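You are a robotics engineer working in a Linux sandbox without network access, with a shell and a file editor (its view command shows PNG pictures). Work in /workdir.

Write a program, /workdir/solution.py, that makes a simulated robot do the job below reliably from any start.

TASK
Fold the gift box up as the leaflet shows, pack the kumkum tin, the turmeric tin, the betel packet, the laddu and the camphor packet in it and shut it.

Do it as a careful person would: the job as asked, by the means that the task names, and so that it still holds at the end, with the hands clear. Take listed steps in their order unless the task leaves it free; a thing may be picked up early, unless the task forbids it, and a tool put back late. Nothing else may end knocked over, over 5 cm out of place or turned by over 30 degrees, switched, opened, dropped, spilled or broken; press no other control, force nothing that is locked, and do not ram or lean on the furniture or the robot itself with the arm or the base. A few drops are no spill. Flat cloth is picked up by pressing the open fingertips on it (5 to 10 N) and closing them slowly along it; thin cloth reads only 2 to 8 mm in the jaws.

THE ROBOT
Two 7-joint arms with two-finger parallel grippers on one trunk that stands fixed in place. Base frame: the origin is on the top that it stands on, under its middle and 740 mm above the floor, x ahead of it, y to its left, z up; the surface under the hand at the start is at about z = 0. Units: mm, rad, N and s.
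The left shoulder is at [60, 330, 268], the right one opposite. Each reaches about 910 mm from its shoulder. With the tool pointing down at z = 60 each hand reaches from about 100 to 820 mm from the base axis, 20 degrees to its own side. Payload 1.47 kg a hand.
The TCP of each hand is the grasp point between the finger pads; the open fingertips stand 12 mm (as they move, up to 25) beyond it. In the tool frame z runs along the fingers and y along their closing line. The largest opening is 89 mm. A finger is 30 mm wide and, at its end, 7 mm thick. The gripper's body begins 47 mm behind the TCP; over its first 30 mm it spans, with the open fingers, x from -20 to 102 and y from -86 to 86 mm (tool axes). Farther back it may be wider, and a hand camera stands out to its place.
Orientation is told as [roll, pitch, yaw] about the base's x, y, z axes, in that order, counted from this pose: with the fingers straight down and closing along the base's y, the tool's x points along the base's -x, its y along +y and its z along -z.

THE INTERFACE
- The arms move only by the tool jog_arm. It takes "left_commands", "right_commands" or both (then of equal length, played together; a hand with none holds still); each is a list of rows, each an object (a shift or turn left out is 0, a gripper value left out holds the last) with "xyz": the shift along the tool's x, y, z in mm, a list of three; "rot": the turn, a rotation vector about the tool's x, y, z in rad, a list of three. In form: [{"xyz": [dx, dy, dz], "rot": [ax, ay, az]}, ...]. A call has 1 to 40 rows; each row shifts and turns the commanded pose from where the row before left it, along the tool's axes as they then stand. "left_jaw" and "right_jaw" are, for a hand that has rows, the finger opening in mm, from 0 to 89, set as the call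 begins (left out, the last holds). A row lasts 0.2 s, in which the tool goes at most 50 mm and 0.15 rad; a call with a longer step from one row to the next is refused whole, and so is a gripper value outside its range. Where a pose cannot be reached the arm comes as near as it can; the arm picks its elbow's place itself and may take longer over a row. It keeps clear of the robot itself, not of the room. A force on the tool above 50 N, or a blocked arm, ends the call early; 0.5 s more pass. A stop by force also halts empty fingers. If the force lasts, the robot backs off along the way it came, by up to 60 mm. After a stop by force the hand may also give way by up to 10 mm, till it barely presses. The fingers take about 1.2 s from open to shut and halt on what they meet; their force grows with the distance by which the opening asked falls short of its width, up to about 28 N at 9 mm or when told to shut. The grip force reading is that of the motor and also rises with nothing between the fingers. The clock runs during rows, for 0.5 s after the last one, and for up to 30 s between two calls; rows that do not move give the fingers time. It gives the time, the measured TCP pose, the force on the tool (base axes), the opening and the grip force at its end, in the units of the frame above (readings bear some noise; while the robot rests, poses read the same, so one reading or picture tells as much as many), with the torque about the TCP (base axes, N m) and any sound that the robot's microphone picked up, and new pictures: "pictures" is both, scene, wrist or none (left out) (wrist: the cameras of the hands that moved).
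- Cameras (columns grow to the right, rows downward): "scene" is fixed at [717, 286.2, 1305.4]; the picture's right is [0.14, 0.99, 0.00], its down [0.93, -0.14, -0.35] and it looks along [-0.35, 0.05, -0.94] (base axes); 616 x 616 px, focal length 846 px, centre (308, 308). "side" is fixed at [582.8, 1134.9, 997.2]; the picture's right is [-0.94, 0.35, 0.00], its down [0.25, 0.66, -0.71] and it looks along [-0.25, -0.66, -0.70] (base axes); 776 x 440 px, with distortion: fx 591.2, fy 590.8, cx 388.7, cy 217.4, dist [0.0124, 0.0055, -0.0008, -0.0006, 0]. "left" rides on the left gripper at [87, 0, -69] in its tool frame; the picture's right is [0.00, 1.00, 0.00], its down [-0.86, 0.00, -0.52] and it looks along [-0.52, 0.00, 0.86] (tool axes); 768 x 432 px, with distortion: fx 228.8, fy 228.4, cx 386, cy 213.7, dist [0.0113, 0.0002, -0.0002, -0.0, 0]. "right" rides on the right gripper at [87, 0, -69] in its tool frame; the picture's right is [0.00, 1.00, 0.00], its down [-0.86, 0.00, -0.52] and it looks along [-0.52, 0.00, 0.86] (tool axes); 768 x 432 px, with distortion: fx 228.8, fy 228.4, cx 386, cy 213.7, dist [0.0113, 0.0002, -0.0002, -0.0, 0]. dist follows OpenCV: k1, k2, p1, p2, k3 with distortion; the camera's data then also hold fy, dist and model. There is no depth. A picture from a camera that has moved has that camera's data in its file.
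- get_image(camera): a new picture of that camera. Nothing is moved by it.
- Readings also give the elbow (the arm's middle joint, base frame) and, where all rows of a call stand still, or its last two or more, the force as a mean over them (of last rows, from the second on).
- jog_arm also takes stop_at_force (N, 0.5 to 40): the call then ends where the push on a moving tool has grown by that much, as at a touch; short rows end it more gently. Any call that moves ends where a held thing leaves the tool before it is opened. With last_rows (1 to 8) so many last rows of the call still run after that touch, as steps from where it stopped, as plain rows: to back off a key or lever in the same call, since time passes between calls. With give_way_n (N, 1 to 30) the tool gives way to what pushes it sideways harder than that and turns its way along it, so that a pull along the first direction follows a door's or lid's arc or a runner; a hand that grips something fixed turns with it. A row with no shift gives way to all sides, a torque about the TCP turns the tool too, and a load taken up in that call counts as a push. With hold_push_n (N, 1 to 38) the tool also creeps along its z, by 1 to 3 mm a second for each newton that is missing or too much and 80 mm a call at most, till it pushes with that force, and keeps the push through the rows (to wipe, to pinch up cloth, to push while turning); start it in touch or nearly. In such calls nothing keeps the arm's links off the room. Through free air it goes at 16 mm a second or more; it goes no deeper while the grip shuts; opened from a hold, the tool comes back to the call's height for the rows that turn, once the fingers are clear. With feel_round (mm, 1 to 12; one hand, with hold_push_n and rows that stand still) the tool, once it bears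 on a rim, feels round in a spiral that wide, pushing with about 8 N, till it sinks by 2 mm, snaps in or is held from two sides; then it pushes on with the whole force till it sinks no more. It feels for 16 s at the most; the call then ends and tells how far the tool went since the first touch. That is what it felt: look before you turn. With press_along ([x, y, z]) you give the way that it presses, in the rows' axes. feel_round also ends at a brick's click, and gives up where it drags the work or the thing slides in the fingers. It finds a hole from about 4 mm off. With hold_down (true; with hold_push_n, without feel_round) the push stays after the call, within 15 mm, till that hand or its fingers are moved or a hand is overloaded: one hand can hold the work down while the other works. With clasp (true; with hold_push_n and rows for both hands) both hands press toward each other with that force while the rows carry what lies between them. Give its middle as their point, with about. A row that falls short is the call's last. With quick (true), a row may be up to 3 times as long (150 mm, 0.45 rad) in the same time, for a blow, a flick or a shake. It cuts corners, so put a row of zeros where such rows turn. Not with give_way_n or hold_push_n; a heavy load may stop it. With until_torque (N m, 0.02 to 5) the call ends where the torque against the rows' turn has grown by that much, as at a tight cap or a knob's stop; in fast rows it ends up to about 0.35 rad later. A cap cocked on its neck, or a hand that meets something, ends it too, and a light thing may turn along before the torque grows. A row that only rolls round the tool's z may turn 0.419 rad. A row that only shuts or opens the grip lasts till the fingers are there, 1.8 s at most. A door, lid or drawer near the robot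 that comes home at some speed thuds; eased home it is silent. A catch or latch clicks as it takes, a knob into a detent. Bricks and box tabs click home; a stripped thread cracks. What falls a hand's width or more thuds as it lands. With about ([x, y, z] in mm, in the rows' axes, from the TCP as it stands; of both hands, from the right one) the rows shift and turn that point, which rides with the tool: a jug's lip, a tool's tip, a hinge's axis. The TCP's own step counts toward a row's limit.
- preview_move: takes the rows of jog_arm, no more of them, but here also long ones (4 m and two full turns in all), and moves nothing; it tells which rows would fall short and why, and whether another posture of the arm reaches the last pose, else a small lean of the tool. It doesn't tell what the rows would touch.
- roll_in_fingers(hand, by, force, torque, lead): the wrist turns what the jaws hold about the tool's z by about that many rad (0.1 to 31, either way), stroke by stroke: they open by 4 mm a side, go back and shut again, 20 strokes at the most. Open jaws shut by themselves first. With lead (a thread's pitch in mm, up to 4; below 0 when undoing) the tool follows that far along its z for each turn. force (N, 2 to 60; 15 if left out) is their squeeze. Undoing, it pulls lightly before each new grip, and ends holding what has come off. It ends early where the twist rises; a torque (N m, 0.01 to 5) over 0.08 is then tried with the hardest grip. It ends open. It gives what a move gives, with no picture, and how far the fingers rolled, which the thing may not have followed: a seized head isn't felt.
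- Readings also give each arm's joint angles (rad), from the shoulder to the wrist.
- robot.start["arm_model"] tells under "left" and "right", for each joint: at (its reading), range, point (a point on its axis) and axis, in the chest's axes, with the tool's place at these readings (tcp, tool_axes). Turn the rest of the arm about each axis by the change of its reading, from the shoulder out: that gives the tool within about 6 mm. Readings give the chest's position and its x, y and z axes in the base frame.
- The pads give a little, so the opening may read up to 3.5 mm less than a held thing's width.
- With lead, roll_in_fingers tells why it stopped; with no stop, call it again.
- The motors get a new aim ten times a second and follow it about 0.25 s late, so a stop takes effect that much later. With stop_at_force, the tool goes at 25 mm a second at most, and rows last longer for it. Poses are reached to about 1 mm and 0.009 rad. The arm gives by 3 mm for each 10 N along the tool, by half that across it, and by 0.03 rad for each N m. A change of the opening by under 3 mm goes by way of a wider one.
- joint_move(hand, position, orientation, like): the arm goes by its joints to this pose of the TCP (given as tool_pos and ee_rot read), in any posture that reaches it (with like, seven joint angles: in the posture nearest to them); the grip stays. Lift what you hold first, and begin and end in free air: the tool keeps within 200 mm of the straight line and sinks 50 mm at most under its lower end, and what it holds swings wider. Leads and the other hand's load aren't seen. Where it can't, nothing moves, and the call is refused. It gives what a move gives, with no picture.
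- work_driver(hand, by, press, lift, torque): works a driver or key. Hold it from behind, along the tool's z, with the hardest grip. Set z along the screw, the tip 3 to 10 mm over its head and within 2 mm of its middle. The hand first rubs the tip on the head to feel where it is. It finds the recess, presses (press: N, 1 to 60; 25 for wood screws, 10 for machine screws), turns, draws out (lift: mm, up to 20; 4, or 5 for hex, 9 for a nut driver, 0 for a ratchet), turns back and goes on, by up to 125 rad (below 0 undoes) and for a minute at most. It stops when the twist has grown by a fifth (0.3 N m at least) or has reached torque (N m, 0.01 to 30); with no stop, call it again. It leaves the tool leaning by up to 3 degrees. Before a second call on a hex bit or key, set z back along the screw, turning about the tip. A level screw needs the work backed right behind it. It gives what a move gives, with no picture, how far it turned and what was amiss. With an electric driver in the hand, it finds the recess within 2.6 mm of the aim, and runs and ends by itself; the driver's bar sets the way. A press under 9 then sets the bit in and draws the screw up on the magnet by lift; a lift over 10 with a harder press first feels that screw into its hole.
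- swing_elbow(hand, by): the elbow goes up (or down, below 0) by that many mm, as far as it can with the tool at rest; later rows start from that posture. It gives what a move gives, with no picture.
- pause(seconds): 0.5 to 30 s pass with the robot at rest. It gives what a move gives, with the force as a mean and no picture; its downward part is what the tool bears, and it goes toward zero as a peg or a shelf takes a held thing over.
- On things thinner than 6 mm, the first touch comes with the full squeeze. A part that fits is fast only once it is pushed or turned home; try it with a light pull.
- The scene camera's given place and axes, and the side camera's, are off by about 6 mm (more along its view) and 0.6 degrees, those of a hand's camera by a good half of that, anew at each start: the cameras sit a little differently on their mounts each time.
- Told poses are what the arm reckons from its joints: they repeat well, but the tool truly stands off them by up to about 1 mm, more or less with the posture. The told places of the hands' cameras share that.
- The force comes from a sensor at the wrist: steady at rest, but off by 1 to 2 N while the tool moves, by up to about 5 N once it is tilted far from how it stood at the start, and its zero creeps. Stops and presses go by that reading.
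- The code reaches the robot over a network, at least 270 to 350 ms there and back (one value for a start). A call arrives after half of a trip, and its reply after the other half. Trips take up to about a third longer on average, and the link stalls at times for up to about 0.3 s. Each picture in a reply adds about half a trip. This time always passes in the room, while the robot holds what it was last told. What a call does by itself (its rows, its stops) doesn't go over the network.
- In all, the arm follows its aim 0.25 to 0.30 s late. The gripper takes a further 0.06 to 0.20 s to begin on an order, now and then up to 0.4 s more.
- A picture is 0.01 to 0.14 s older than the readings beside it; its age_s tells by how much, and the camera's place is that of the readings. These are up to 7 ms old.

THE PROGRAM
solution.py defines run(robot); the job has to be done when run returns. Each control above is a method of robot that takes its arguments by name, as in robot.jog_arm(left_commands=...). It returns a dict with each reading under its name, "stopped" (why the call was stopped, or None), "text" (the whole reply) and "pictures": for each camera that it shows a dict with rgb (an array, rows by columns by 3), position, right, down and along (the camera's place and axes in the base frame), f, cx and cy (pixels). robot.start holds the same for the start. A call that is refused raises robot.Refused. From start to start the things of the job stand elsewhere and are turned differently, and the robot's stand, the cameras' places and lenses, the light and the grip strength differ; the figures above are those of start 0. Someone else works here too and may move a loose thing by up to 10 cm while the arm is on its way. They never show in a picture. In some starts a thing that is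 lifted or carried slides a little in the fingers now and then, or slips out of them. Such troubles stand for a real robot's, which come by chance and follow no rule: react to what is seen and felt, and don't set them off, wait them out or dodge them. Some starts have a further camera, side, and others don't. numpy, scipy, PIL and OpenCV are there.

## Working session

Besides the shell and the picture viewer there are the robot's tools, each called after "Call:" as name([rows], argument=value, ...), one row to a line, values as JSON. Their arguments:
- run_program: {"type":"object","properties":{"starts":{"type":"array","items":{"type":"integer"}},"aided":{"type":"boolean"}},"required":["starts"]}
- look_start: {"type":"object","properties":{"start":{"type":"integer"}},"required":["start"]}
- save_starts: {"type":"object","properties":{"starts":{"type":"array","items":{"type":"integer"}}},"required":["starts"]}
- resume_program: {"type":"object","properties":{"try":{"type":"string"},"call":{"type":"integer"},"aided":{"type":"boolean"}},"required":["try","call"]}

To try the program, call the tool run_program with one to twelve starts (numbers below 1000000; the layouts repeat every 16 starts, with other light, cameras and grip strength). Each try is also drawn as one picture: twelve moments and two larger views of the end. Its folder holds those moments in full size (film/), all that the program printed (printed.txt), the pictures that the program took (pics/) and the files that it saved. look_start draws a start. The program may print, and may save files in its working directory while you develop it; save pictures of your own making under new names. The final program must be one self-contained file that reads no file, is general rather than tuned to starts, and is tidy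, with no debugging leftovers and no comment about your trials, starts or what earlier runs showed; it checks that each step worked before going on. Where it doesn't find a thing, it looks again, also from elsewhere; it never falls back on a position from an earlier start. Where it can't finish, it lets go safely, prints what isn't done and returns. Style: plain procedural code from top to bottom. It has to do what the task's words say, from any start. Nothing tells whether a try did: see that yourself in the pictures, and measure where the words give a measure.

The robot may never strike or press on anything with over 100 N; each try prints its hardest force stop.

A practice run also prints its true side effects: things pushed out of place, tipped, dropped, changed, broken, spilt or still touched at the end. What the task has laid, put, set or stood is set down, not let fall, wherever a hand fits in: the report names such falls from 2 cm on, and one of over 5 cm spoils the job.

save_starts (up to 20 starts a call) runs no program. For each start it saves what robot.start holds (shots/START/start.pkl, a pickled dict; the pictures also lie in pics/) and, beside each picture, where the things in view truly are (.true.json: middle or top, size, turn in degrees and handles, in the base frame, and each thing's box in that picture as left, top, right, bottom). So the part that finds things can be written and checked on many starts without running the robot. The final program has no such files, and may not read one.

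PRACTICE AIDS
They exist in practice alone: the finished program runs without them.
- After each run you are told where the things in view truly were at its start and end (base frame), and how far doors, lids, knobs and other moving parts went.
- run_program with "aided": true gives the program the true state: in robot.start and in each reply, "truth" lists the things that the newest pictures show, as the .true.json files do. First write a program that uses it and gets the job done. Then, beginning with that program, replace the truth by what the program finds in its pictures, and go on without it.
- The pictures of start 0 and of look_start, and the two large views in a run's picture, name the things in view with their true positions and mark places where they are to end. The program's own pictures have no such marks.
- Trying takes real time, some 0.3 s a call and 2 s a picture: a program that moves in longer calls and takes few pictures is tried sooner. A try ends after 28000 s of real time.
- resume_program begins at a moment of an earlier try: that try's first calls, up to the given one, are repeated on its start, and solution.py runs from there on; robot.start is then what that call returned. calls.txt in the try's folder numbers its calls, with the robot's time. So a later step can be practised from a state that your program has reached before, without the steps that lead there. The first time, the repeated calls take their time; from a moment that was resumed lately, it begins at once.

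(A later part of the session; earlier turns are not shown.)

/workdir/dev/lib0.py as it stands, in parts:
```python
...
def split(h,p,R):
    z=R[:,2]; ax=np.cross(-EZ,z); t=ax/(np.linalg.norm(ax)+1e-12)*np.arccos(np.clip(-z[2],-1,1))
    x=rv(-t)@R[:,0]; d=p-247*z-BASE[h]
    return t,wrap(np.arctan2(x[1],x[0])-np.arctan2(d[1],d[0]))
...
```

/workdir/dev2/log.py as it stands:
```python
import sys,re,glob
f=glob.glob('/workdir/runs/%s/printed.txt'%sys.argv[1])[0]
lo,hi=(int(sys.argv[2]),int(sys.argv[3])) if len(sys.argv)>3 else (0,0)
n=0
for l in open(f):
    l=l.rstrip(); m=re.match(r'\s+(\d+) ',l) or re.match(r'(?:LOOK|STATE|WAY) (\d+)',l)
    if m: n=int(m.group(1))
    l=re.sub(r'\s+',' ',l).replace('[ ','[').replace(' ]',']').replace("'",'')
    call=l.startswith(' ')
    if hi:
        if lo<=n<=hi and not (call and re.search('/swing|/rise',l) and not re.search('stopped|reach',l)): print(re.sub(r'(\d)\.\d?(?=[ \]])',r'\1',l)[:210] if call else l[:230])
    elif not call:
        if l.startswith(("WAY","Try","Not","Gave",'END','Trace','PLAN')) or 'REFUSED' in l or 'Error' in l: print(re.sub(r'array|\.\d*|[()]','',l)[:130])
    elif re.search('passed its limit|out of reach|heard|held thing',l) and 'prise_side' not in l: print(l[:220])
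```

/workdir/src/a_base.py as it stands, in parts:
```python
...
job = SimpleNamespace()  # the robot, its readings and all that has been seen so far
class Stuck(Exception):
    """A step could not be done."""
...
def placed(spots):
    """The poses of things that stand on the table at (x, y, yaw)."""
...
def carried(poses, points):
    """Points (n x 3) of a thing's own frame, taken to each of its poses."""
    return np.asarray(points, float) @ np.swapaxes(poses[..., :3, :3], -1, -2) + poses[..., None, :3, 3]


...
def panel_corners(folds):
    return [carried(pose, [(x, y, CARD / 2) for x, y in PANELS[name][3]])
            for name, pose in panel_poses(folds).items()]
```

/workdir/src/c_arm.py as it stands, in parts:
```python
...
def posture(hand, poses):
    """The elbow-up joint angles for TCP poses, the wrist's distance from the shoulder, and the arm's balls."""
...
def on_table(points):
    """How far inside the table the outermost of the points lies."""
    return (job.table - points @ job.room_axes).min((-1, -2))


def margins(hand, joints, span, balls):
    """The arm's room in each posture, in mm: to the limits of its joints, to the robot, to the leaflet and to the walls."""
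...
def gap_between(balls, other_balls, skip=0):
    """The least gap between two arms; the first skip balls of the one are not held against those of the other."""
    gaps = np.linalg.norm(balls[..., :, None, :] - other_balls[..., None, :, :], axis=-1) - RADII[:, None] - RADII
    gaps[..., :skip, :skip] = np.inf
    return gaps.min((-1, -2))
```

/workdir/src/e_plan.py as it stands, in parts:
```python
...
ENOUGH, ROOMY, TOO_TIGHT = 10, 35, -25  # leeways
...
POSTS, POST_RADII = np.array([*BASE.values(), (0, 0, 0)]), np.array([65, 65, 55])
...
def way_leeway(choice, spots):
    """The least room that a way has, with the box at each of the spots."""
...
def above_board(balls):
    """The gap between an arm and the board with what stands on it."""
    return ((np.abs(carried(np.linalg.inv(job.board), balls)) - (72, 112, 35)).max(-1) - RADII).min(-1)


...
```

Call:
resume_program(try="095_start3", call=230, aided=true)

```text
start 3: the program ran to its end; ended at 740 s after 156 calls; force stops 0; side effects: none; picture: runs/096_start3/film.png
truly, at the start (base frame, mm): gift box middle [503.0, -683.0, 2.0], turned -18.0 degrees; kumkum tin middle [337.0, -252.0, 19.0], turned -122.0 degrees; gift box inside top [503.0, -681.0, 3.0], turned -18.0 degrees; turmeric tin middle [314.0, -331.0, 19.0], turned -118.0 degrees; betel packet middle [483.0, -306.0, 19.0], turned -110.0 degrees; laddu middle [397.0, -318.0, 24.0], turned -114.0 degrees; camphor packet middle [455.0, -389.0, 19.0], turned -106.0 degrees; gift box left back ear middle [410.0, -559.0, 2.0], turned to 0.0 degrees (shut 90.0, open 0.0); gift box left lid wing middle [448.0, -478.0, 2.0], turned to 0.0 degrees (shut 90.0, open 0.0); gift box left side middle [382.0, -643.0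, 2.0], turned to 0.0 degrees (shut 90.0, open 0.0); purple felt board middle [397.0, -318.0, 5.0], turned -112.0 degrees; gift box back wall middle [530.0, -598.0, 2.0], turned to -0.0 degrees (shut 90.0, open 0.0); gift box lid middle [557.0, -517.0, 2.0], turned to -0.0 degrees (shut 90.0, open 0.0); gift box lid flap middle [582.0, -441.0, 2.0], turned to -0.0 degrees (shut 90.0, open 0.0); gift box left front ear middle [354.0, -729.0, 2.0], turned to -0.0 degrees (shut 90.0, open 0.0); gift box front wall middle [475.0, -768.0, 2.0], turned to -0.0 degrees (shut 90.0, open 0.0)
truly, at the end (base frame, mm): gift box middle [390.0, -76.0, 2.0], turned 63.0 degrees; kumkum tin middle [334.0, -247.0, 19.0], turned -122.0 degrees; gift box inside top [388.0, -75.0, 3.0], turned 63.0 degrees; turmeric tin middle [310.0, -326.0, 19.0], turned -118.0 degrees; betel packet middle [479.0, -302.0, 19.0], turned -110.0 degrees; laddu middle [393.0, -314.0, 24.0], turned -114.0 degrees; camphor packet middle [450.0, -384.0, 19.0], turned -106.0 degrees; gift box lid flap middle [222.0, 11.0, 132.0], turned to 59.5 degrees (shut 90.0, open 0.0); gift box left lid wing middle [223.0, -98.0, 89.0], turned to 92.0 degrees (shut 90.0, open 0.0); gift box lid middle [259.0, -8.0, 73.0], turned to 0.6 degrees (shut 90.0, open 0.0); gift box wall top middle [444.0, -104.0, 53.0], turned to 76.5 degrees (shut 90.0, open 0.0); gift box right front ear middle [477.0, -39.0, 28.0], turned to 89.6 degrees (shut 90.0, open 0.0); gift box inner wall middle [441.0, -102.0, 29.0], turned to 102.5 degrees (shut 90.0, open 0.0); gift box right lid wing middle [312.0, 73.0, 89.0], turned to 91.4 degrees (shut 90.0, open 0.0); gift box front wall middle [447.0, -105.0, 27.0], turned to 89.6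 degrees (shut 90.0, open 0.0); gift box right side middle [437.0, 15.0, 27.0], turned to 88.9 degrees (shut 90.0, open 0.0)
truly, parts that move: gift box left back ear turns from 90 (shut) to 0 (open) degrees: 0 at the start, -19.6 to 150.5 on the way, 88.9 at the end; gift box left lid wing turns from 90 (shut) to 0 (open) degrees: 0 at the start, 0 to 161.9 on the way, 92 at the end; gift box left side turns from 90 (shut) to 0 (open) degrees: 0 at the start, 0 to 145.3 on the way, 88.9 at the end; gift box back wall turns from 90 (shut) to 0 (open) degrees: -0 at the start, -3.3 to 87.3 on the way, 40.2 at the end; gift box lid turns from 90 (shut) to 0 (open) degrees: -0 at the start, -1.8 to 11.1 on the way, 0.6 at the end; gift box lid flap turns from 90 (shut) to 0 (open) degrees: -0 at the start, -1.2 to 115 on the way, 59.5 at the end; gift box left front ear turns from 90 (shut) to 0 (open) degrees: -0 at the start, -19.4 to 148.9 on the way, 89.6 at the end; gift box front wall turns from 90 (shut) to 0 (open) degrees: -0 at the start, -0 to 92.1 on the way, 89.6 at the end
0.6 0.7] w 36.0 g 0.0 
  129 687s r do_steps/fold_lid tip [-58.   63.9 158.2] F [0.6 0.8 1. ] w 36.0 g 0.0 
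  130 690s r fold_lid/pinch tip [-58.   63.9 157.5] F [0.2 0.4 0.9] w 3.2 g 25.7 
  131 691s l do_steps/fold_lid tip [ 58.1  64.  157.1] F [0.  0.4 0.1] w 30.0 g 0.0 
  132 693s l do_steps/fold_lid tip [128.5  64.4 266.8] F [-0.2 -0.4  0.1] w 30.0 g 0.0 
  133 695s l travel/rise tip [127.6  64.  271.1] F [0.2 0.  0. ] w 0.0 g 22.2 
  134 698s l travel/swing tip [136.9  96.4 273.3] F [0.4 0.2 0. ] w 0.0 g 22.4 
  135 699s l fold_lid/fold_wing tip [136.9  96.7 121.9] F [ 0.3 -0.1  0.3] w 0.0 g 22.8 
  136 706s l fold_lid/fold_wing tip [ 73.  40. 122.] F [ 2.5 -2.  -0.1] w 0.0 g 21.9 
  137 708s l fold_lid/fold_wing tip [137.6  -6.2 250.3] F [ 0.  -0.1  0.3] w 0.0 g 22.9 
  138 710s l travel/rise tip [137.8  -6.  274.6] F [0.3 0.1 0. ] w 50.0 g 0.0 
  139 713s l travel/swing tip [150.1 -67.4 273.5] F [ 0.7 -0.1 -0.2] w 50.0 g 0.0 
  140 714s l do_steps/fold_lid tip [139.9 -66.8 131.9] F [ 0.  -0.3  0.2] w 50.0 g 0.0 
  141 716s l fold_lid/pinch_front tip [ 50.5 -72.6  76.5] F [ 0.7 -0.5  0.5] w 50.0 g 0.0 
  142 717s l fold_lid/pinch_front tip [ 50.5 -71.8  21.7] F [ 0.3  0.6 -0.2] w 50.0 g 0.0 
  143 719s l pinch_front/pinch tip [ 50.  -61.2  19.9] F [ 0.9 -1.5 -0.2] w 9.6 g 27.8 
  144 721s r do_steps/fold_lid tip [-58.   64.9 157.3] F [0.7 0.9 1.1] w 14.0 g 0.0 
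  145 722s r do_steps/fold_lid tip [-58.1  64.6 179. ] F [-0.1  1.3  0.5] w 14.0 g 0.8 
  146 724s r fold_lid/pinch tip [-58.1  64.7 179.3] F [-0.1  1.3  0.8] w 2.8 g 24.7 
  147 728s r do_steps/fold_lid tip [-57.5 214.   71.5] F [0.1 2.  2.3] w 2.8 g 24.5 
  148 730s r do_steps/fold_lid tip [-57.9 181.1 130.3] F [0.1 2.4 2.5] w 2.8 g 25.3 
  149 732s r do_steps/fold_lid tip [-57.8 181.1 130. ] F [0.3 0.8 1. ] w 30.0 g 0.1 
  150 733s r do_steps/fold_lid tip [-58.1 165.9 187. ] F [0.5 0.9 0.9] w 30.0 g 0.1 
  151 734s r fold_lid/rise tip [-57.8 165.8 216.2] F [0.7 0.9 0.8] w 30.0 g 0.0 
  152 736s l fold_lid/let_go tip [ 49.9 -60.1  20.5] F [ 0.4  0.1 -0.4] w 36.4 g 0.0 
  153 738s l let_go/rise tip [ 50.  -59.4 215.6] F [ 0.7  0.2 -0.5] w 36.4 g 0.2 
LOOK 156 ['s', 'r', 'l'] [392.7 -77.3  62. ] err [ 0.1 -3.  -1. ] share 0.90 hits 396 cpu 1.0 fr=92/90 to=72/76 in=107/102 ba=36/40 li=7/1 fl=55/60 s+=90/89 w+=96/91 e++=85/85 e+-=87/90 s-=88/89 w-=99/92 e-+=86/89 e--=90/90
END gifts [-178.  -28.   19.] [-259.  -42.   19.] [-161. -182.   19.] [-211. -111.   24.] [-247. -193.   19.]
END 156 738s
```

```bash
cd /workdir; cat /tmp/m1.txt; python3 dev2/log.py 096_start3; grep -n "click_front" runs/096_start3/printed.txt | sed 's/  */ /g' | cut -c1-170
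```

```text
0 t17 calls 89 rows 479 lift:r-4 move(rsi n25>[235. 180.  56.]) crease:r33 lift:l23 crease:r45 ear:r50 ear:r44 move(rsi n12>[245. 105. 130.]) ear:l42 move(rsi n22>[200.  92. -19.]) ear:l78 move(lsi n38>[354. 558. -49.]) tipf:l23 CARRY(lsi n34>[204.  93. -19.]) FRONT:r7 tipb:l29 move(rfr n5>[234.  63. -34.]) LID:l-19 kum:r49/46L30 tur:r46/43L20 bet:l57/60 lad:l88/78 cam:l56/70 SHUT:l14
2 t21 calls 85 rows 455 move(rfl n8>[147.  31. -82.]) lift:r19 move(rsi n2>[147.  31. -90.]) crease:l22 move(lsi n22>[282. -89.   0.]) lift:r19 crease:r40 ear:r44 ear:r63 ear:l25 ear:l23 tipf:r31 move(rsi n14>[ 342. -271.   53.]) FRONT:r19 tipb:r19 move(rsi n19>[342. -31.  76.]) LID:r14 !l[162. -10. 282. 265.] !l[152. -14. 297. 265.] !l[139. -10. 313. 265.] kum:r88/34 tur:r63/34 bet:l46/35L20 lad:l75/25L10 cam:l60/23 move(rsi n11>[297. -31.   0.]) SHUT:l39
4 t27 calls 107 rows 653 move(rfl n33>[ 307. -206.  166.]) lift:r61 crease:r54 move(rsi n19>[ 367. -251.   54.]) lift:r31 crease:r50 ear:r50 ear:r45 ear:r38 ear:l17 move(rsi n5>[ 324. -189.   61.]) tipf:r24 FRONT:r26 tipb:r37 move(rfr n4>[ 369. -189.   54.]) LID:r17 kum:l80/68 tur:l44/74 bet:l76/39 !l[ -6. 104. 137. 196.] !l[-15.  91. 151. 222.] lad:l91/82 cam:l85/105 move(rsi n9>[ 339. -249.    1.]) SHUT:l39
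7 t20 calls 83 rows 434 move(rfl n3>[159. -62. -93.]) lift:l22 crease:r36 move(rsi n16>[ 294. -122.  177.]) lift:r22 crease:l29 ear:r63 ear:r54 ear:l12 move(rsi n7>[ 255.  -62. -167.]) ear:l25 tipf:l36 FRONT:l18 tipb:r86 move(rsi n21>[349.  -7.  80.]) LID:r12 kum:r77/35L20 tur:r52/30L10 bet:r68/59 lad:r105/49 cam:r57/67 move(rfr n13>[304. -97.   5.]) SHUT:l38
8 t5 calls 0 rows 0 lift:r-4 STUCK no room
11 t13 calls 0 rows 0 lift:l13 move(rsi n10>[261. 121. 112.]) crease:r24 move(rsi n4>[291.  91. 120.]) lift:r26 crease:r31 ear:r31 ear:l34 ear:r21 move(rsi n4>[255. 115. 120.]) ear:r39 move(rsi n10>[204.  27. 180.]) tipf:l27 move(rsi n11>[249.  87. 120.]) FRONT:r42 move(rfr n8>[219.  72. 172.]) tipb:r33 STUCK no room
12 t17 calls 81 rows 400 lift:l36 move(lsi n18>[336. 236. 116.]) crease:l40 move(rsi n3>[336. 206. 124.]) lift:r17 crease:r42 ear:l60 ear:l60 ear:r16 move(rsi n5>[358. 211. 125.]) ear:r24 tipf:l14 FRONT:l13 tipb:l52 move(rfr n2>[363. 209. 124.]) LID:l22 !r[ -7.  99. 155. 151.] kum:l62/71 tur:l45/71 bet:l68/58 lad:l90/124 cam:l65/113 move(rsi n14>[363. 314.  26.]) SHUT:l39
13 t17 calls 83 rows 407 lift:l35 crease:l44 lift:l52 crease:l61 ear:l36 ear:l34 move(rsi n11>[305. 207. 132.]) ear:l35 move(rsi n2>[335. 209. 133.]) ear:r16 move(rsi n3>[308. 238. 140.]) tipf:l22 move(rsi n3>[323. 223. 132.]) FRONT:l8 tipb:l34 move(lfr n5>[368. 253. 118.]) LID:l7 kum:l52/85 tur:l41/97 bet:l48/60 lad:l77/81 cam:l54/117 move(lfr n23>[263. 133. -40.]) SHUT:l32
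PLAN lift 0 room -60 cpu 3 right, side, 1, -1, 21, [522, -703, -19], [267, -583, -132]
PLAN lift 260 room 36 cpu 7 right, side, -1, -1, 53, [522, -703, -19], [357, -73, 78]
WAY 16 fold_front room 33 {hand: right, dislike: 0, s: -1}
 64 554s r click_front/click_front tip [-61.8 -60.8 7.3] F [-2.4 -1.3 0.7] w 10.0 g 6.8 heard: click, click fr=90 to=81 in=100 [-2.8 -0.4 4.]
WAY 84 tip_back room 40 {hand: left, dislike: 0, s: -1}
PLAN lift 0 room 33 cpu 18 right, front, 0, -1, 3, [371, -78, 77], [386, -78, 62]
WAY 109 fold_lid room 29 {hand: right, dislike: 0, s: 1, sideways: npfloat640, npfloat640}
END gifts [-178 -28 19] [-259 -42 19] [-161 -182 19] [-211 -111 24] [-247 -193 19]
END 156 738s
44: 46 534s l click_front/click_front tip [35.9 38.1 93.7] F [ 0.4 -0.1 -0.3] w 43.6 g 0.1 fr=90 to=59 in=120 [-2. 0.8 2. ]
45: 48 537s l click_front/click_front tip [ 66.4 -59.3 80. ] F [ 0.8 0.2 -0.3] w 0.0 g 22.9 fr=90 to=59 in=120 [-2. 0.8 2. ]
46: 50 538s l click_front/press_down tip [ 66.3 -59.7 61.6] F [ 0.4 0.1 -0.3] w 0.0 g 22.2 fr=90 to=60 in=120 [-2. 0.8 2. ]
48: 54 543s l click_front/press_down tip [ 66.2 -60.3 56.5] F [ 3.5 2.8 10.3] w 0.0 g 21.6 fr=90 to=60 in=120 [-2. 0.8 2. ]
49: 56 545s l click_front/press_down tip [ 65.9 -61.1 56.2] F [ 5.9 6.3 19.9] w 0.0 g 22.4 fr=90 to=61 in=119 [-2. 0.8 3. ]
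50: 58 547s l click_front/press_down tip [ 65.5 -62.3 56. ] F [ 8.7 9.3 29.8] w 0.0 g 21.8 fr=90 to=61 in=118 [-2. 0.8 3. ]
51: 60 549s l click_front/press_down tip [ 65.4 -63. 55.8] F [ 8.3 10.9 33.2] w 0.0 g 21.5 fr=90 to=61 in=118 [-2. 0.8 3. ]
52: 62 552s r click_front/click_front tip [-61.7 -60.7 7.6] F [-1. -1.7 0.9] w 9.6 g 15.0 fr=90 to=63 in=117 [-2.8 -0.4 5. ]
53: 64 554s r click_front/click_front tip [-61.8 -60.8 7.3] F [-2.4 -1.3 0.7] w 10.0 g 6.8 heard: click, click fr=90 to=81 in=100 [-2.8 -0.4 4. ]
54: 66 556s r click_front/click_front tip [-59.7 -59.1 7.6] F [0.7 0.3 0.5] w 26.0 g 0.0 fr=90 to=82 in=97 [-2.6 -1.3 6. ]
55: 68 558s r click_front/click_front tip [-100.6 -60.1 108.9] F [0.7 0.2 0.7] w 26.0 g 0.1 fr=89 to=84 in=95 [-2.6 -1.3 5. ]
56: 70 560s l click_front/rise tip [ 65.8 -58.6 113.7] F [ 0.4 0.3 -0.4] w 0.0 g 22.8 fr=90 to=84 in=95 [-2. 0.8 2. ]
```

```bash
cd /workdir; cat > dev2/why.py <<'E'
src=open('/workdir/dev2/mock.py').read().split('for i in map(int')
exec(src[0])
def explain(ways,spot):
    rooms=[way_leeway(c,spot[None])[0] for c in ways]; c=ways[int(np.argmax(rooms))]; B=placed(spot)
    print('  spot',spot,'best %.0f'%max(rooms),c.hand,getattr(c,'s',0),getattr(c,'sideways',''),'table %.0f'%(on_table(carried(B,c.rests))+30))
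    if c.lifts:
        posts=carried(np.linalg.inv(B),POSTS)[...,:2]; print('   lifts',2*(np.linalg.norm(posts-np.clip(posts,c.lifts[::2],c.lifts[1::2]),axis=-1)-POST_RADII)+ENOUGH)
    for k in range(len(c.keys[c.hand])):
        out=[];arms=[]
        for h,keys in c.keys.items():
            j,s,b=posture(h,B@keys[k]); arms.append(b); m=np.append(margins(h,j,s,b),above_board(b)+ENOUGH)
            if m.min()<12: out.append('%s%s span %.0f j%s'%(h[0],m,s,j))
        if len(arms)==2 and gap_between(*arms,skip=7)<12: out.append('gap %.0f'%gap_between(*arms,skip=7))
        if out: print('   key',k,*out)
def picture(name,spot):
    im=np.full((900,1000,3),255,np.uint8); P=lambda p: np.int32(np.stack([500-p[...,1]/2,600-p[...,0]/2],-1))
    for c in panel_corners(job.folds): cv2.fillPoly(im,[P(carried(placed(spot),c))],(0,200,230)); cv2.polylines(im,[P(carried(placed(spot),c))],1,(0,0,0))
    cv2.polylines(im,[P(job.board_rim)],1,(200,0,200),2); cv2.polylines(im,[P(job.leaflet_rim)],1,(0,150,0),2)
    for p,r in zip(POSTS,POST_RADII): cv2.circle(im,tuple(map(int,P(p))),int(r/2),(90,90,90),2)
    for lim,col in ((job.table,(255,0,0)),(job.walls,(0,0,255))):
        a=job.room_axes.T; q=np.array([a[i]*lim[i]+a[(i+1)%4]*lim[(i+1)%4] for i in range(4)]); cv2.polylines(im,[P(q)],1,col,1)
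    cv2.imwrite(name,im[130:830,50:950])
_pm=plan_move
def plan_move(ways,later,grips,lift):
    g,route,room=_pm(ways,later,grips,lift)
    if room<ENOUGH and (g is None or True):
        print('PLAN lift',lift,'room %.0f'%room,len(ways),'ways',g and (g.hand,g.at,route[-1])); explain(ways,job.spot if g is None else route[-1]); picture('/tmp/why%d.png'%i,job.spot if g is None else route[-1])
    return g,route,room
def seek(g): raise Stuck('enough')
exec('for i in map(int'+src[1])
E
python3 dev2/why.py 0 8 > /tmp/a.txt 2>&1 & python3 dev2/why.py 11 13 > /tmp/b.txt 2>&1; wait; cut -c1-200 /tmp/a.txt /tmp/b.txt; python3 -c "
import cv2,numpy as np
I=[cv2.resize(cv2.imread('/tmp/why%d.png'%i),None,fx=.75,fy=.75,interpolation=cv2.INTER_AREA) for i in (0,8,11,13)]
cv2.imwrite('/tmp/o.png',np.vstack([np.hstack(I[:2]),np.hstack(I[2:])]))"
```

```text
PLAN lift 0 room -4 24 ways None
  spot [ 175.  240. -132.] best -4 right -1  table 146
   lifts [ 107. 1133.  691.]
   key 1 r[  1.  48. 143. 152.  23.] span 639 j[ 70.  69.   0.  43.  -0.  69. -68.]
   key 2 r[ 93.  10. 170. 152.  94.] span 507 j[ 73.  40.   0. 100. -28.  21. -40.]
PLAN lift 0 room -61 4 ways ('left', 'side', array([369., 588., -49.]))
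  spot [369. 588. -49.] best -61 right 1  table 22
   lifts [ 342. 1421.  906.]
   key 0 r[-61.  25. 142. 152.  62.] span 701 j[ 75.  78.   0.  23.  -0.  79. 124.]
   key 1 r[-167.   47.  139.  152.   87.] span 807 j[ 70.  72.   0.  23.  -0.  85. 120.] gap 6
   key 2 r[-239.   61.  127.  152.   64.] span 879 j[ 68.  78.   0.  23.   5.  90. 117.] gap 9
   key 3 r[-42.  23. 133. 152.  64.] span 682 j[ 74.  83.   0.  23. -33.  43. 142.]
   key 4 r[-170.   49.  130.  152.   55.] span 810 j[ 70.  79.   0.  23.  -0.  78. 120.]
   key 5 r[-174.   49.  136.  152.   89.] span 814 j[ 70.  74.   0.  23.  -0.  83. 120.]
PLAN lift 260 room 7 4 ways ('left', 'side', array([204.,  93., -19.]))
  spot [204.  93. -19.] best 7 right 1  table 236
   lifts [299. 431.  22.]
   key 0 r[ 44. 104.  11.  91. 341.] span 189 j[ 59. -17.  -0. 170.  -0.  27.  78.] l[  7.  78. 165. 392. 206.] span 152 j[ 58. -20.  -0. 177.  -0.  22. 128.]
   key 1 l[  7.  78. 165. 392. 206.] span 152 j[ 58. -20.  -0. 177.  -0.  22. 128.]
   key 2 l[  7.  78. 165. 392. 206.] span 152 j[ 58. -20.  -0. 177.  -0.  22. 128.]
   key 3 l[  7.  78. 165. 392. 206.] span 152 j[ 58. -20.  -0. 177.  -0.  22. 128.]
PLAN lift 0 room 7 4 ways None
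  spot [204.  93. -19.] best 7 right 1  table 236
   lifts [299. 431.  22.]
   key 0 r[ 44. 104.  11.  91. 341.] span 189 j[ 59. -17.  -0. 170.  -0.  27.  78.] l[  7.  78. 165. 392. 206.] span 152 j[ 58. -20.  -0. 177.  -0.  22. 128.]
   key 1 l[  7.  78. 165. 392. 206.] span 152 j[ 58. -20.  -0. 177.  -0.  22. 128.]
   key 2 l[  7.  78. 165. 392. 206.] span 152 j[ 58. -20.  -0. 177.  -0.  22. 128.]
   key 3 l[  7.  78. 165. 392. 206.] span 152 j[ 58. -20.  -0. 177.  -0.  22. 128.]
PLAN lift 0 room -19 16 ways ('right', 'front', array([234.,  63., -34.]))
  spot [234.  63. -34.] best -19 left 1 (np.float64(1.0), np.float64(0.0)) table 284
   lifts [189. 724. 270.]
   key 0 r[ 13. 112.  57. 152.   1.] span 627 j[57. 61.  0. 53. -0. 66. 92.]
   key 4 l[134. -19. 362. 451. 228.] span 314 j[  87.  -49.   -0.  146.    0.   83. -127.]
   key 5 l[ 75.  -9. 287. 449. 228.] span 220 j[  87.  -36.   -0.  164.  -20.   80. -119.]
   key 6 l[124.   0. 230. 383. 228.] span 269 j[  79.  -22.   -0.  155.  -25.   74. -123.]
   key 7 l[ 33.  -9. 357. 461. 228.] span 289 j[  54.  -63.   -0.  151.    0.   93. -161.]
   key 11 r[ 64. 176.  12. 111. 154.] span 417 j[ 42.   9.   0. 123.  26.  45. 151.]
PLAN lift 0 room -19 16 ways None
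  spot [234.  63. -34.] best -19 left 1 (np.float64(1.0), np.float64(0.0)) table 284
   lifts [189. 724. 270.]
   key 0 r[ 13. 112.  57. 152.   1.] span 627 j[57. 61.  0. 53. -0. 66. 92.]
   key 4 l[134. -19. 362. 451. 228.] span 314 j[  87.  -49.   -0.  146.    0.   83. -127.]
   key 5 l[ 75.  -9. 287. 449. 228.] span 220 j[  87.  -36.   -0.  164.  -20.   80. -119.]
   key 6 l[124.   0. 230. 383. 228.] span 269 j[  79.  -22.   -0.  155.  -25.   74. -123.]
   key 7 l[ 33.  -9. 357. 461. 228.] span 289 j[  54.  -63.   -0.  151.    0.   93. -161.]
   key 11 r[ 64. 176.  12. 111. 154.] span 417 j[ 42.   9.   0. 123.  26.  45. 151.]
0 t21 calls 0 rows 0 lift:r-4 move(rsi n25>[235. 180.  56.]) crease:r33 lift:l23 crease:r45 ear:r50 ear:r44 move(rsi n12>[245. 105. 130.]) ear:l42 move(rsi n22>[200.  92. -19.]) ear:l78 move(lsi n38>[
PLAN lift 0 room -4 24 ways None
  spot [ 209.  273. -127.] best -4 right 1  table 141
   lifts [ 12. 754. 282.]
   key 1 r[122.   1. 169. 150. 350.] span 388 j[ 81.  19.   0. 130.   0.  31. 118.]
PLAN lift 0 room -42 4 ways None
  spot [ 209.  273. -127.] best -42 right 1  table 141
   key 0 r[139.  -0. 201. 150. 310.] span 436 j[ 81.  25.   0. 119.  -0.  36. 118.]
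   key 1 r[155.   7. 218. 150. 290.] span 455 j[ 80.  24.   0. 114.  -0.  42. 117.]
   key 2 r[-28.  40. 171. 150. 148.] span 668 j[ 72.  80.   0.  23.  15. 119. 111.]
   key 3 r[-42.  41. 166. 150. 132.] span 682 j[ 72.  81.   0.  23.  15. 118. 111.]
PLAN lift 260 room -42 4 ways None
  spot [ 209.  273. -127.] best -42 right 1  table 141
   key 0 r[139.  -0. 201. 150. 310.] span 436 j[ 81.  25.   0. 119.  -0.  36. 118.]
   key 1 r[155.   7. 218. 150. 290.] span 455 j[ 80.  24.   0. 114.  -0.  42. 117.]
   key 2 r[-28.  40. 171. 150. 148.] span 668 j[ 72.  80.   0.  23.  15. 119. 111.]
   key 3 r[-42.  41. 166. 150. 132.] span 682 j[ 72.  81.   0.  23.  15. 118. 111.]
8 t6 calls 0 rows 0 lift:r-4 STUCK no room
PLAN lift 0 room -53 16 ways None
  spot [219.  72. 172.] best -53 right -1 (np.float64(1.0), np.float64(0.0)) table 81
   lifts [358. 171.  33.]
   key 0 gap -53
   key 1 gap -17
   key 3 gap 10
   key 4 r[146.  -4.  98. 119. 279.] span 494 j[ 88.   2.   0. 104.  -0.  74. -84.] gap -21
   key 5 r[184. -29.  98. 119. 161.] span 456 j[ 87.  14.   0. 114.   3.  86. -86.]
   key 6 r[165.   9.  98. 119. 150.] span 475 j[ 80.  18.   0. 109.  -1.  88. -92.]
   key 7 r[191. -49.  98.  30. 243.] span 391 j[ 86. -24.  -0. 129.  -0.  74. -86.]
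   key 8 r[194. -10.  98.  38. 158.] span 339 j[ 75. -20.  -0. 141.  -0.  60. -97.] gap -6
   key 9 r[181. -10.  98.  46. 133.] span 326 j[ 75. -18.  -0. 143.  -0.  55. -97.] gap -6
   key 10 r[181. -10.  98.  46. 133.] span 326 j[ 75. -18.  -0. 143.  -0.  55. -97.]
   key 11 r[181. -10.  98.  46. 133.] span 326 j[ 75. -18.  -0. 143.  -0.  55. -97.]
   key 12 r[181. -10.  98.  46. 133.] span 326 j[ 75. -18.  -0. 143.  -0.  55. -97.]
   key 13 r[181. -10.  98.  46. 133.] span 326 j[ 75. -18.  -0. 143.  -0.  55. -97.]
   key 14 r[181. -10.  98.  46. 133.] span 326 j[ 75. -18.  -0. 143.  -0.  55. -97.]
   key 15 r[215.  -9.  98. 119. 111.] span 360 j[ 76.  10.   0. 136.  -5.  82. -94.]
11 t14 calls 0 rows 0 lift:l13 move(rsi n10>[261. 121. 112.]) crease:r24 move(rsi n4>[291.  91. 120.]) lift:r26 crease:r31 ear:r31 ear:l34 ear:r21 move(rsi n4>[255. 115. 120.]) ear:r39 move(rsi n10>[2
PLAN lift 0 room 8 4 ways ('right', 'side', array([323., 223., 132.]))
  spot [323. 223. 132.] best 8 left 1  table 249
   lifts [ 276. 1044.  677.]
   key 2 l[  8.  71. 170. 408.  75.] span 153 j[ 11. -23.  -0. 177. -28.  21. 169.]
PLAN lift 0 room 8 4 ways None
  spot [323. 223. 132.] best 8 left 1  table 249
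   lifts [ 276. 1044.  677.]
   key 2 l[  8.  71. 170. 408.  75.] span 153 j[ 11. -23.  -0. 177. -28.  21. 169.]
PLAN lift 0 room 7 16 ways ('left', 'front', array([368., 253., 118.]))
  spot [368. 253. 118.] best 7 left -1 (np.float64(0.0), np.float64(0.0)) table 244
   lifts [ 21. 592. 236.]
   key 13 r[  7. 148.  72. 100. 260.] span 633 j[ 48.  41.   0.  48.   0.  91. 110.]
   key 15 l[ 76.   8. 212. 395. 132.] span 221 j[  9. -14.  -0. 164.  27.  73. 108.]
PLAN lift 0 room 7 16 ways None
  spot [368. 253. 118.] best 7 left -1 (np.float64(0.0), np.float64(0.0)) table 244
   lifts [ 21. 592. 236.]
   key 13 r[  7. 148.  72. 100. 260.] span 633 j[ 48.  41.   0.  48.   0.  91. 110.]
   key 15 l[ 76.   8. 212. 395. 132.] span 221 j[  9. -14.  -0. 164.  27.  73. 108.]
13 t17 calls 0 rows 0 lift:l35 crease:l44 lift:l52 crease:l61 ear:l36 ear:l34 move(rsi n11>[305. 207. 132.]) ear:l35 move(rsi n2>[335. 209. 133.]) ear:r16 move(rsi n3>[308. 238. 140.]) tipf:l22 move(r
```

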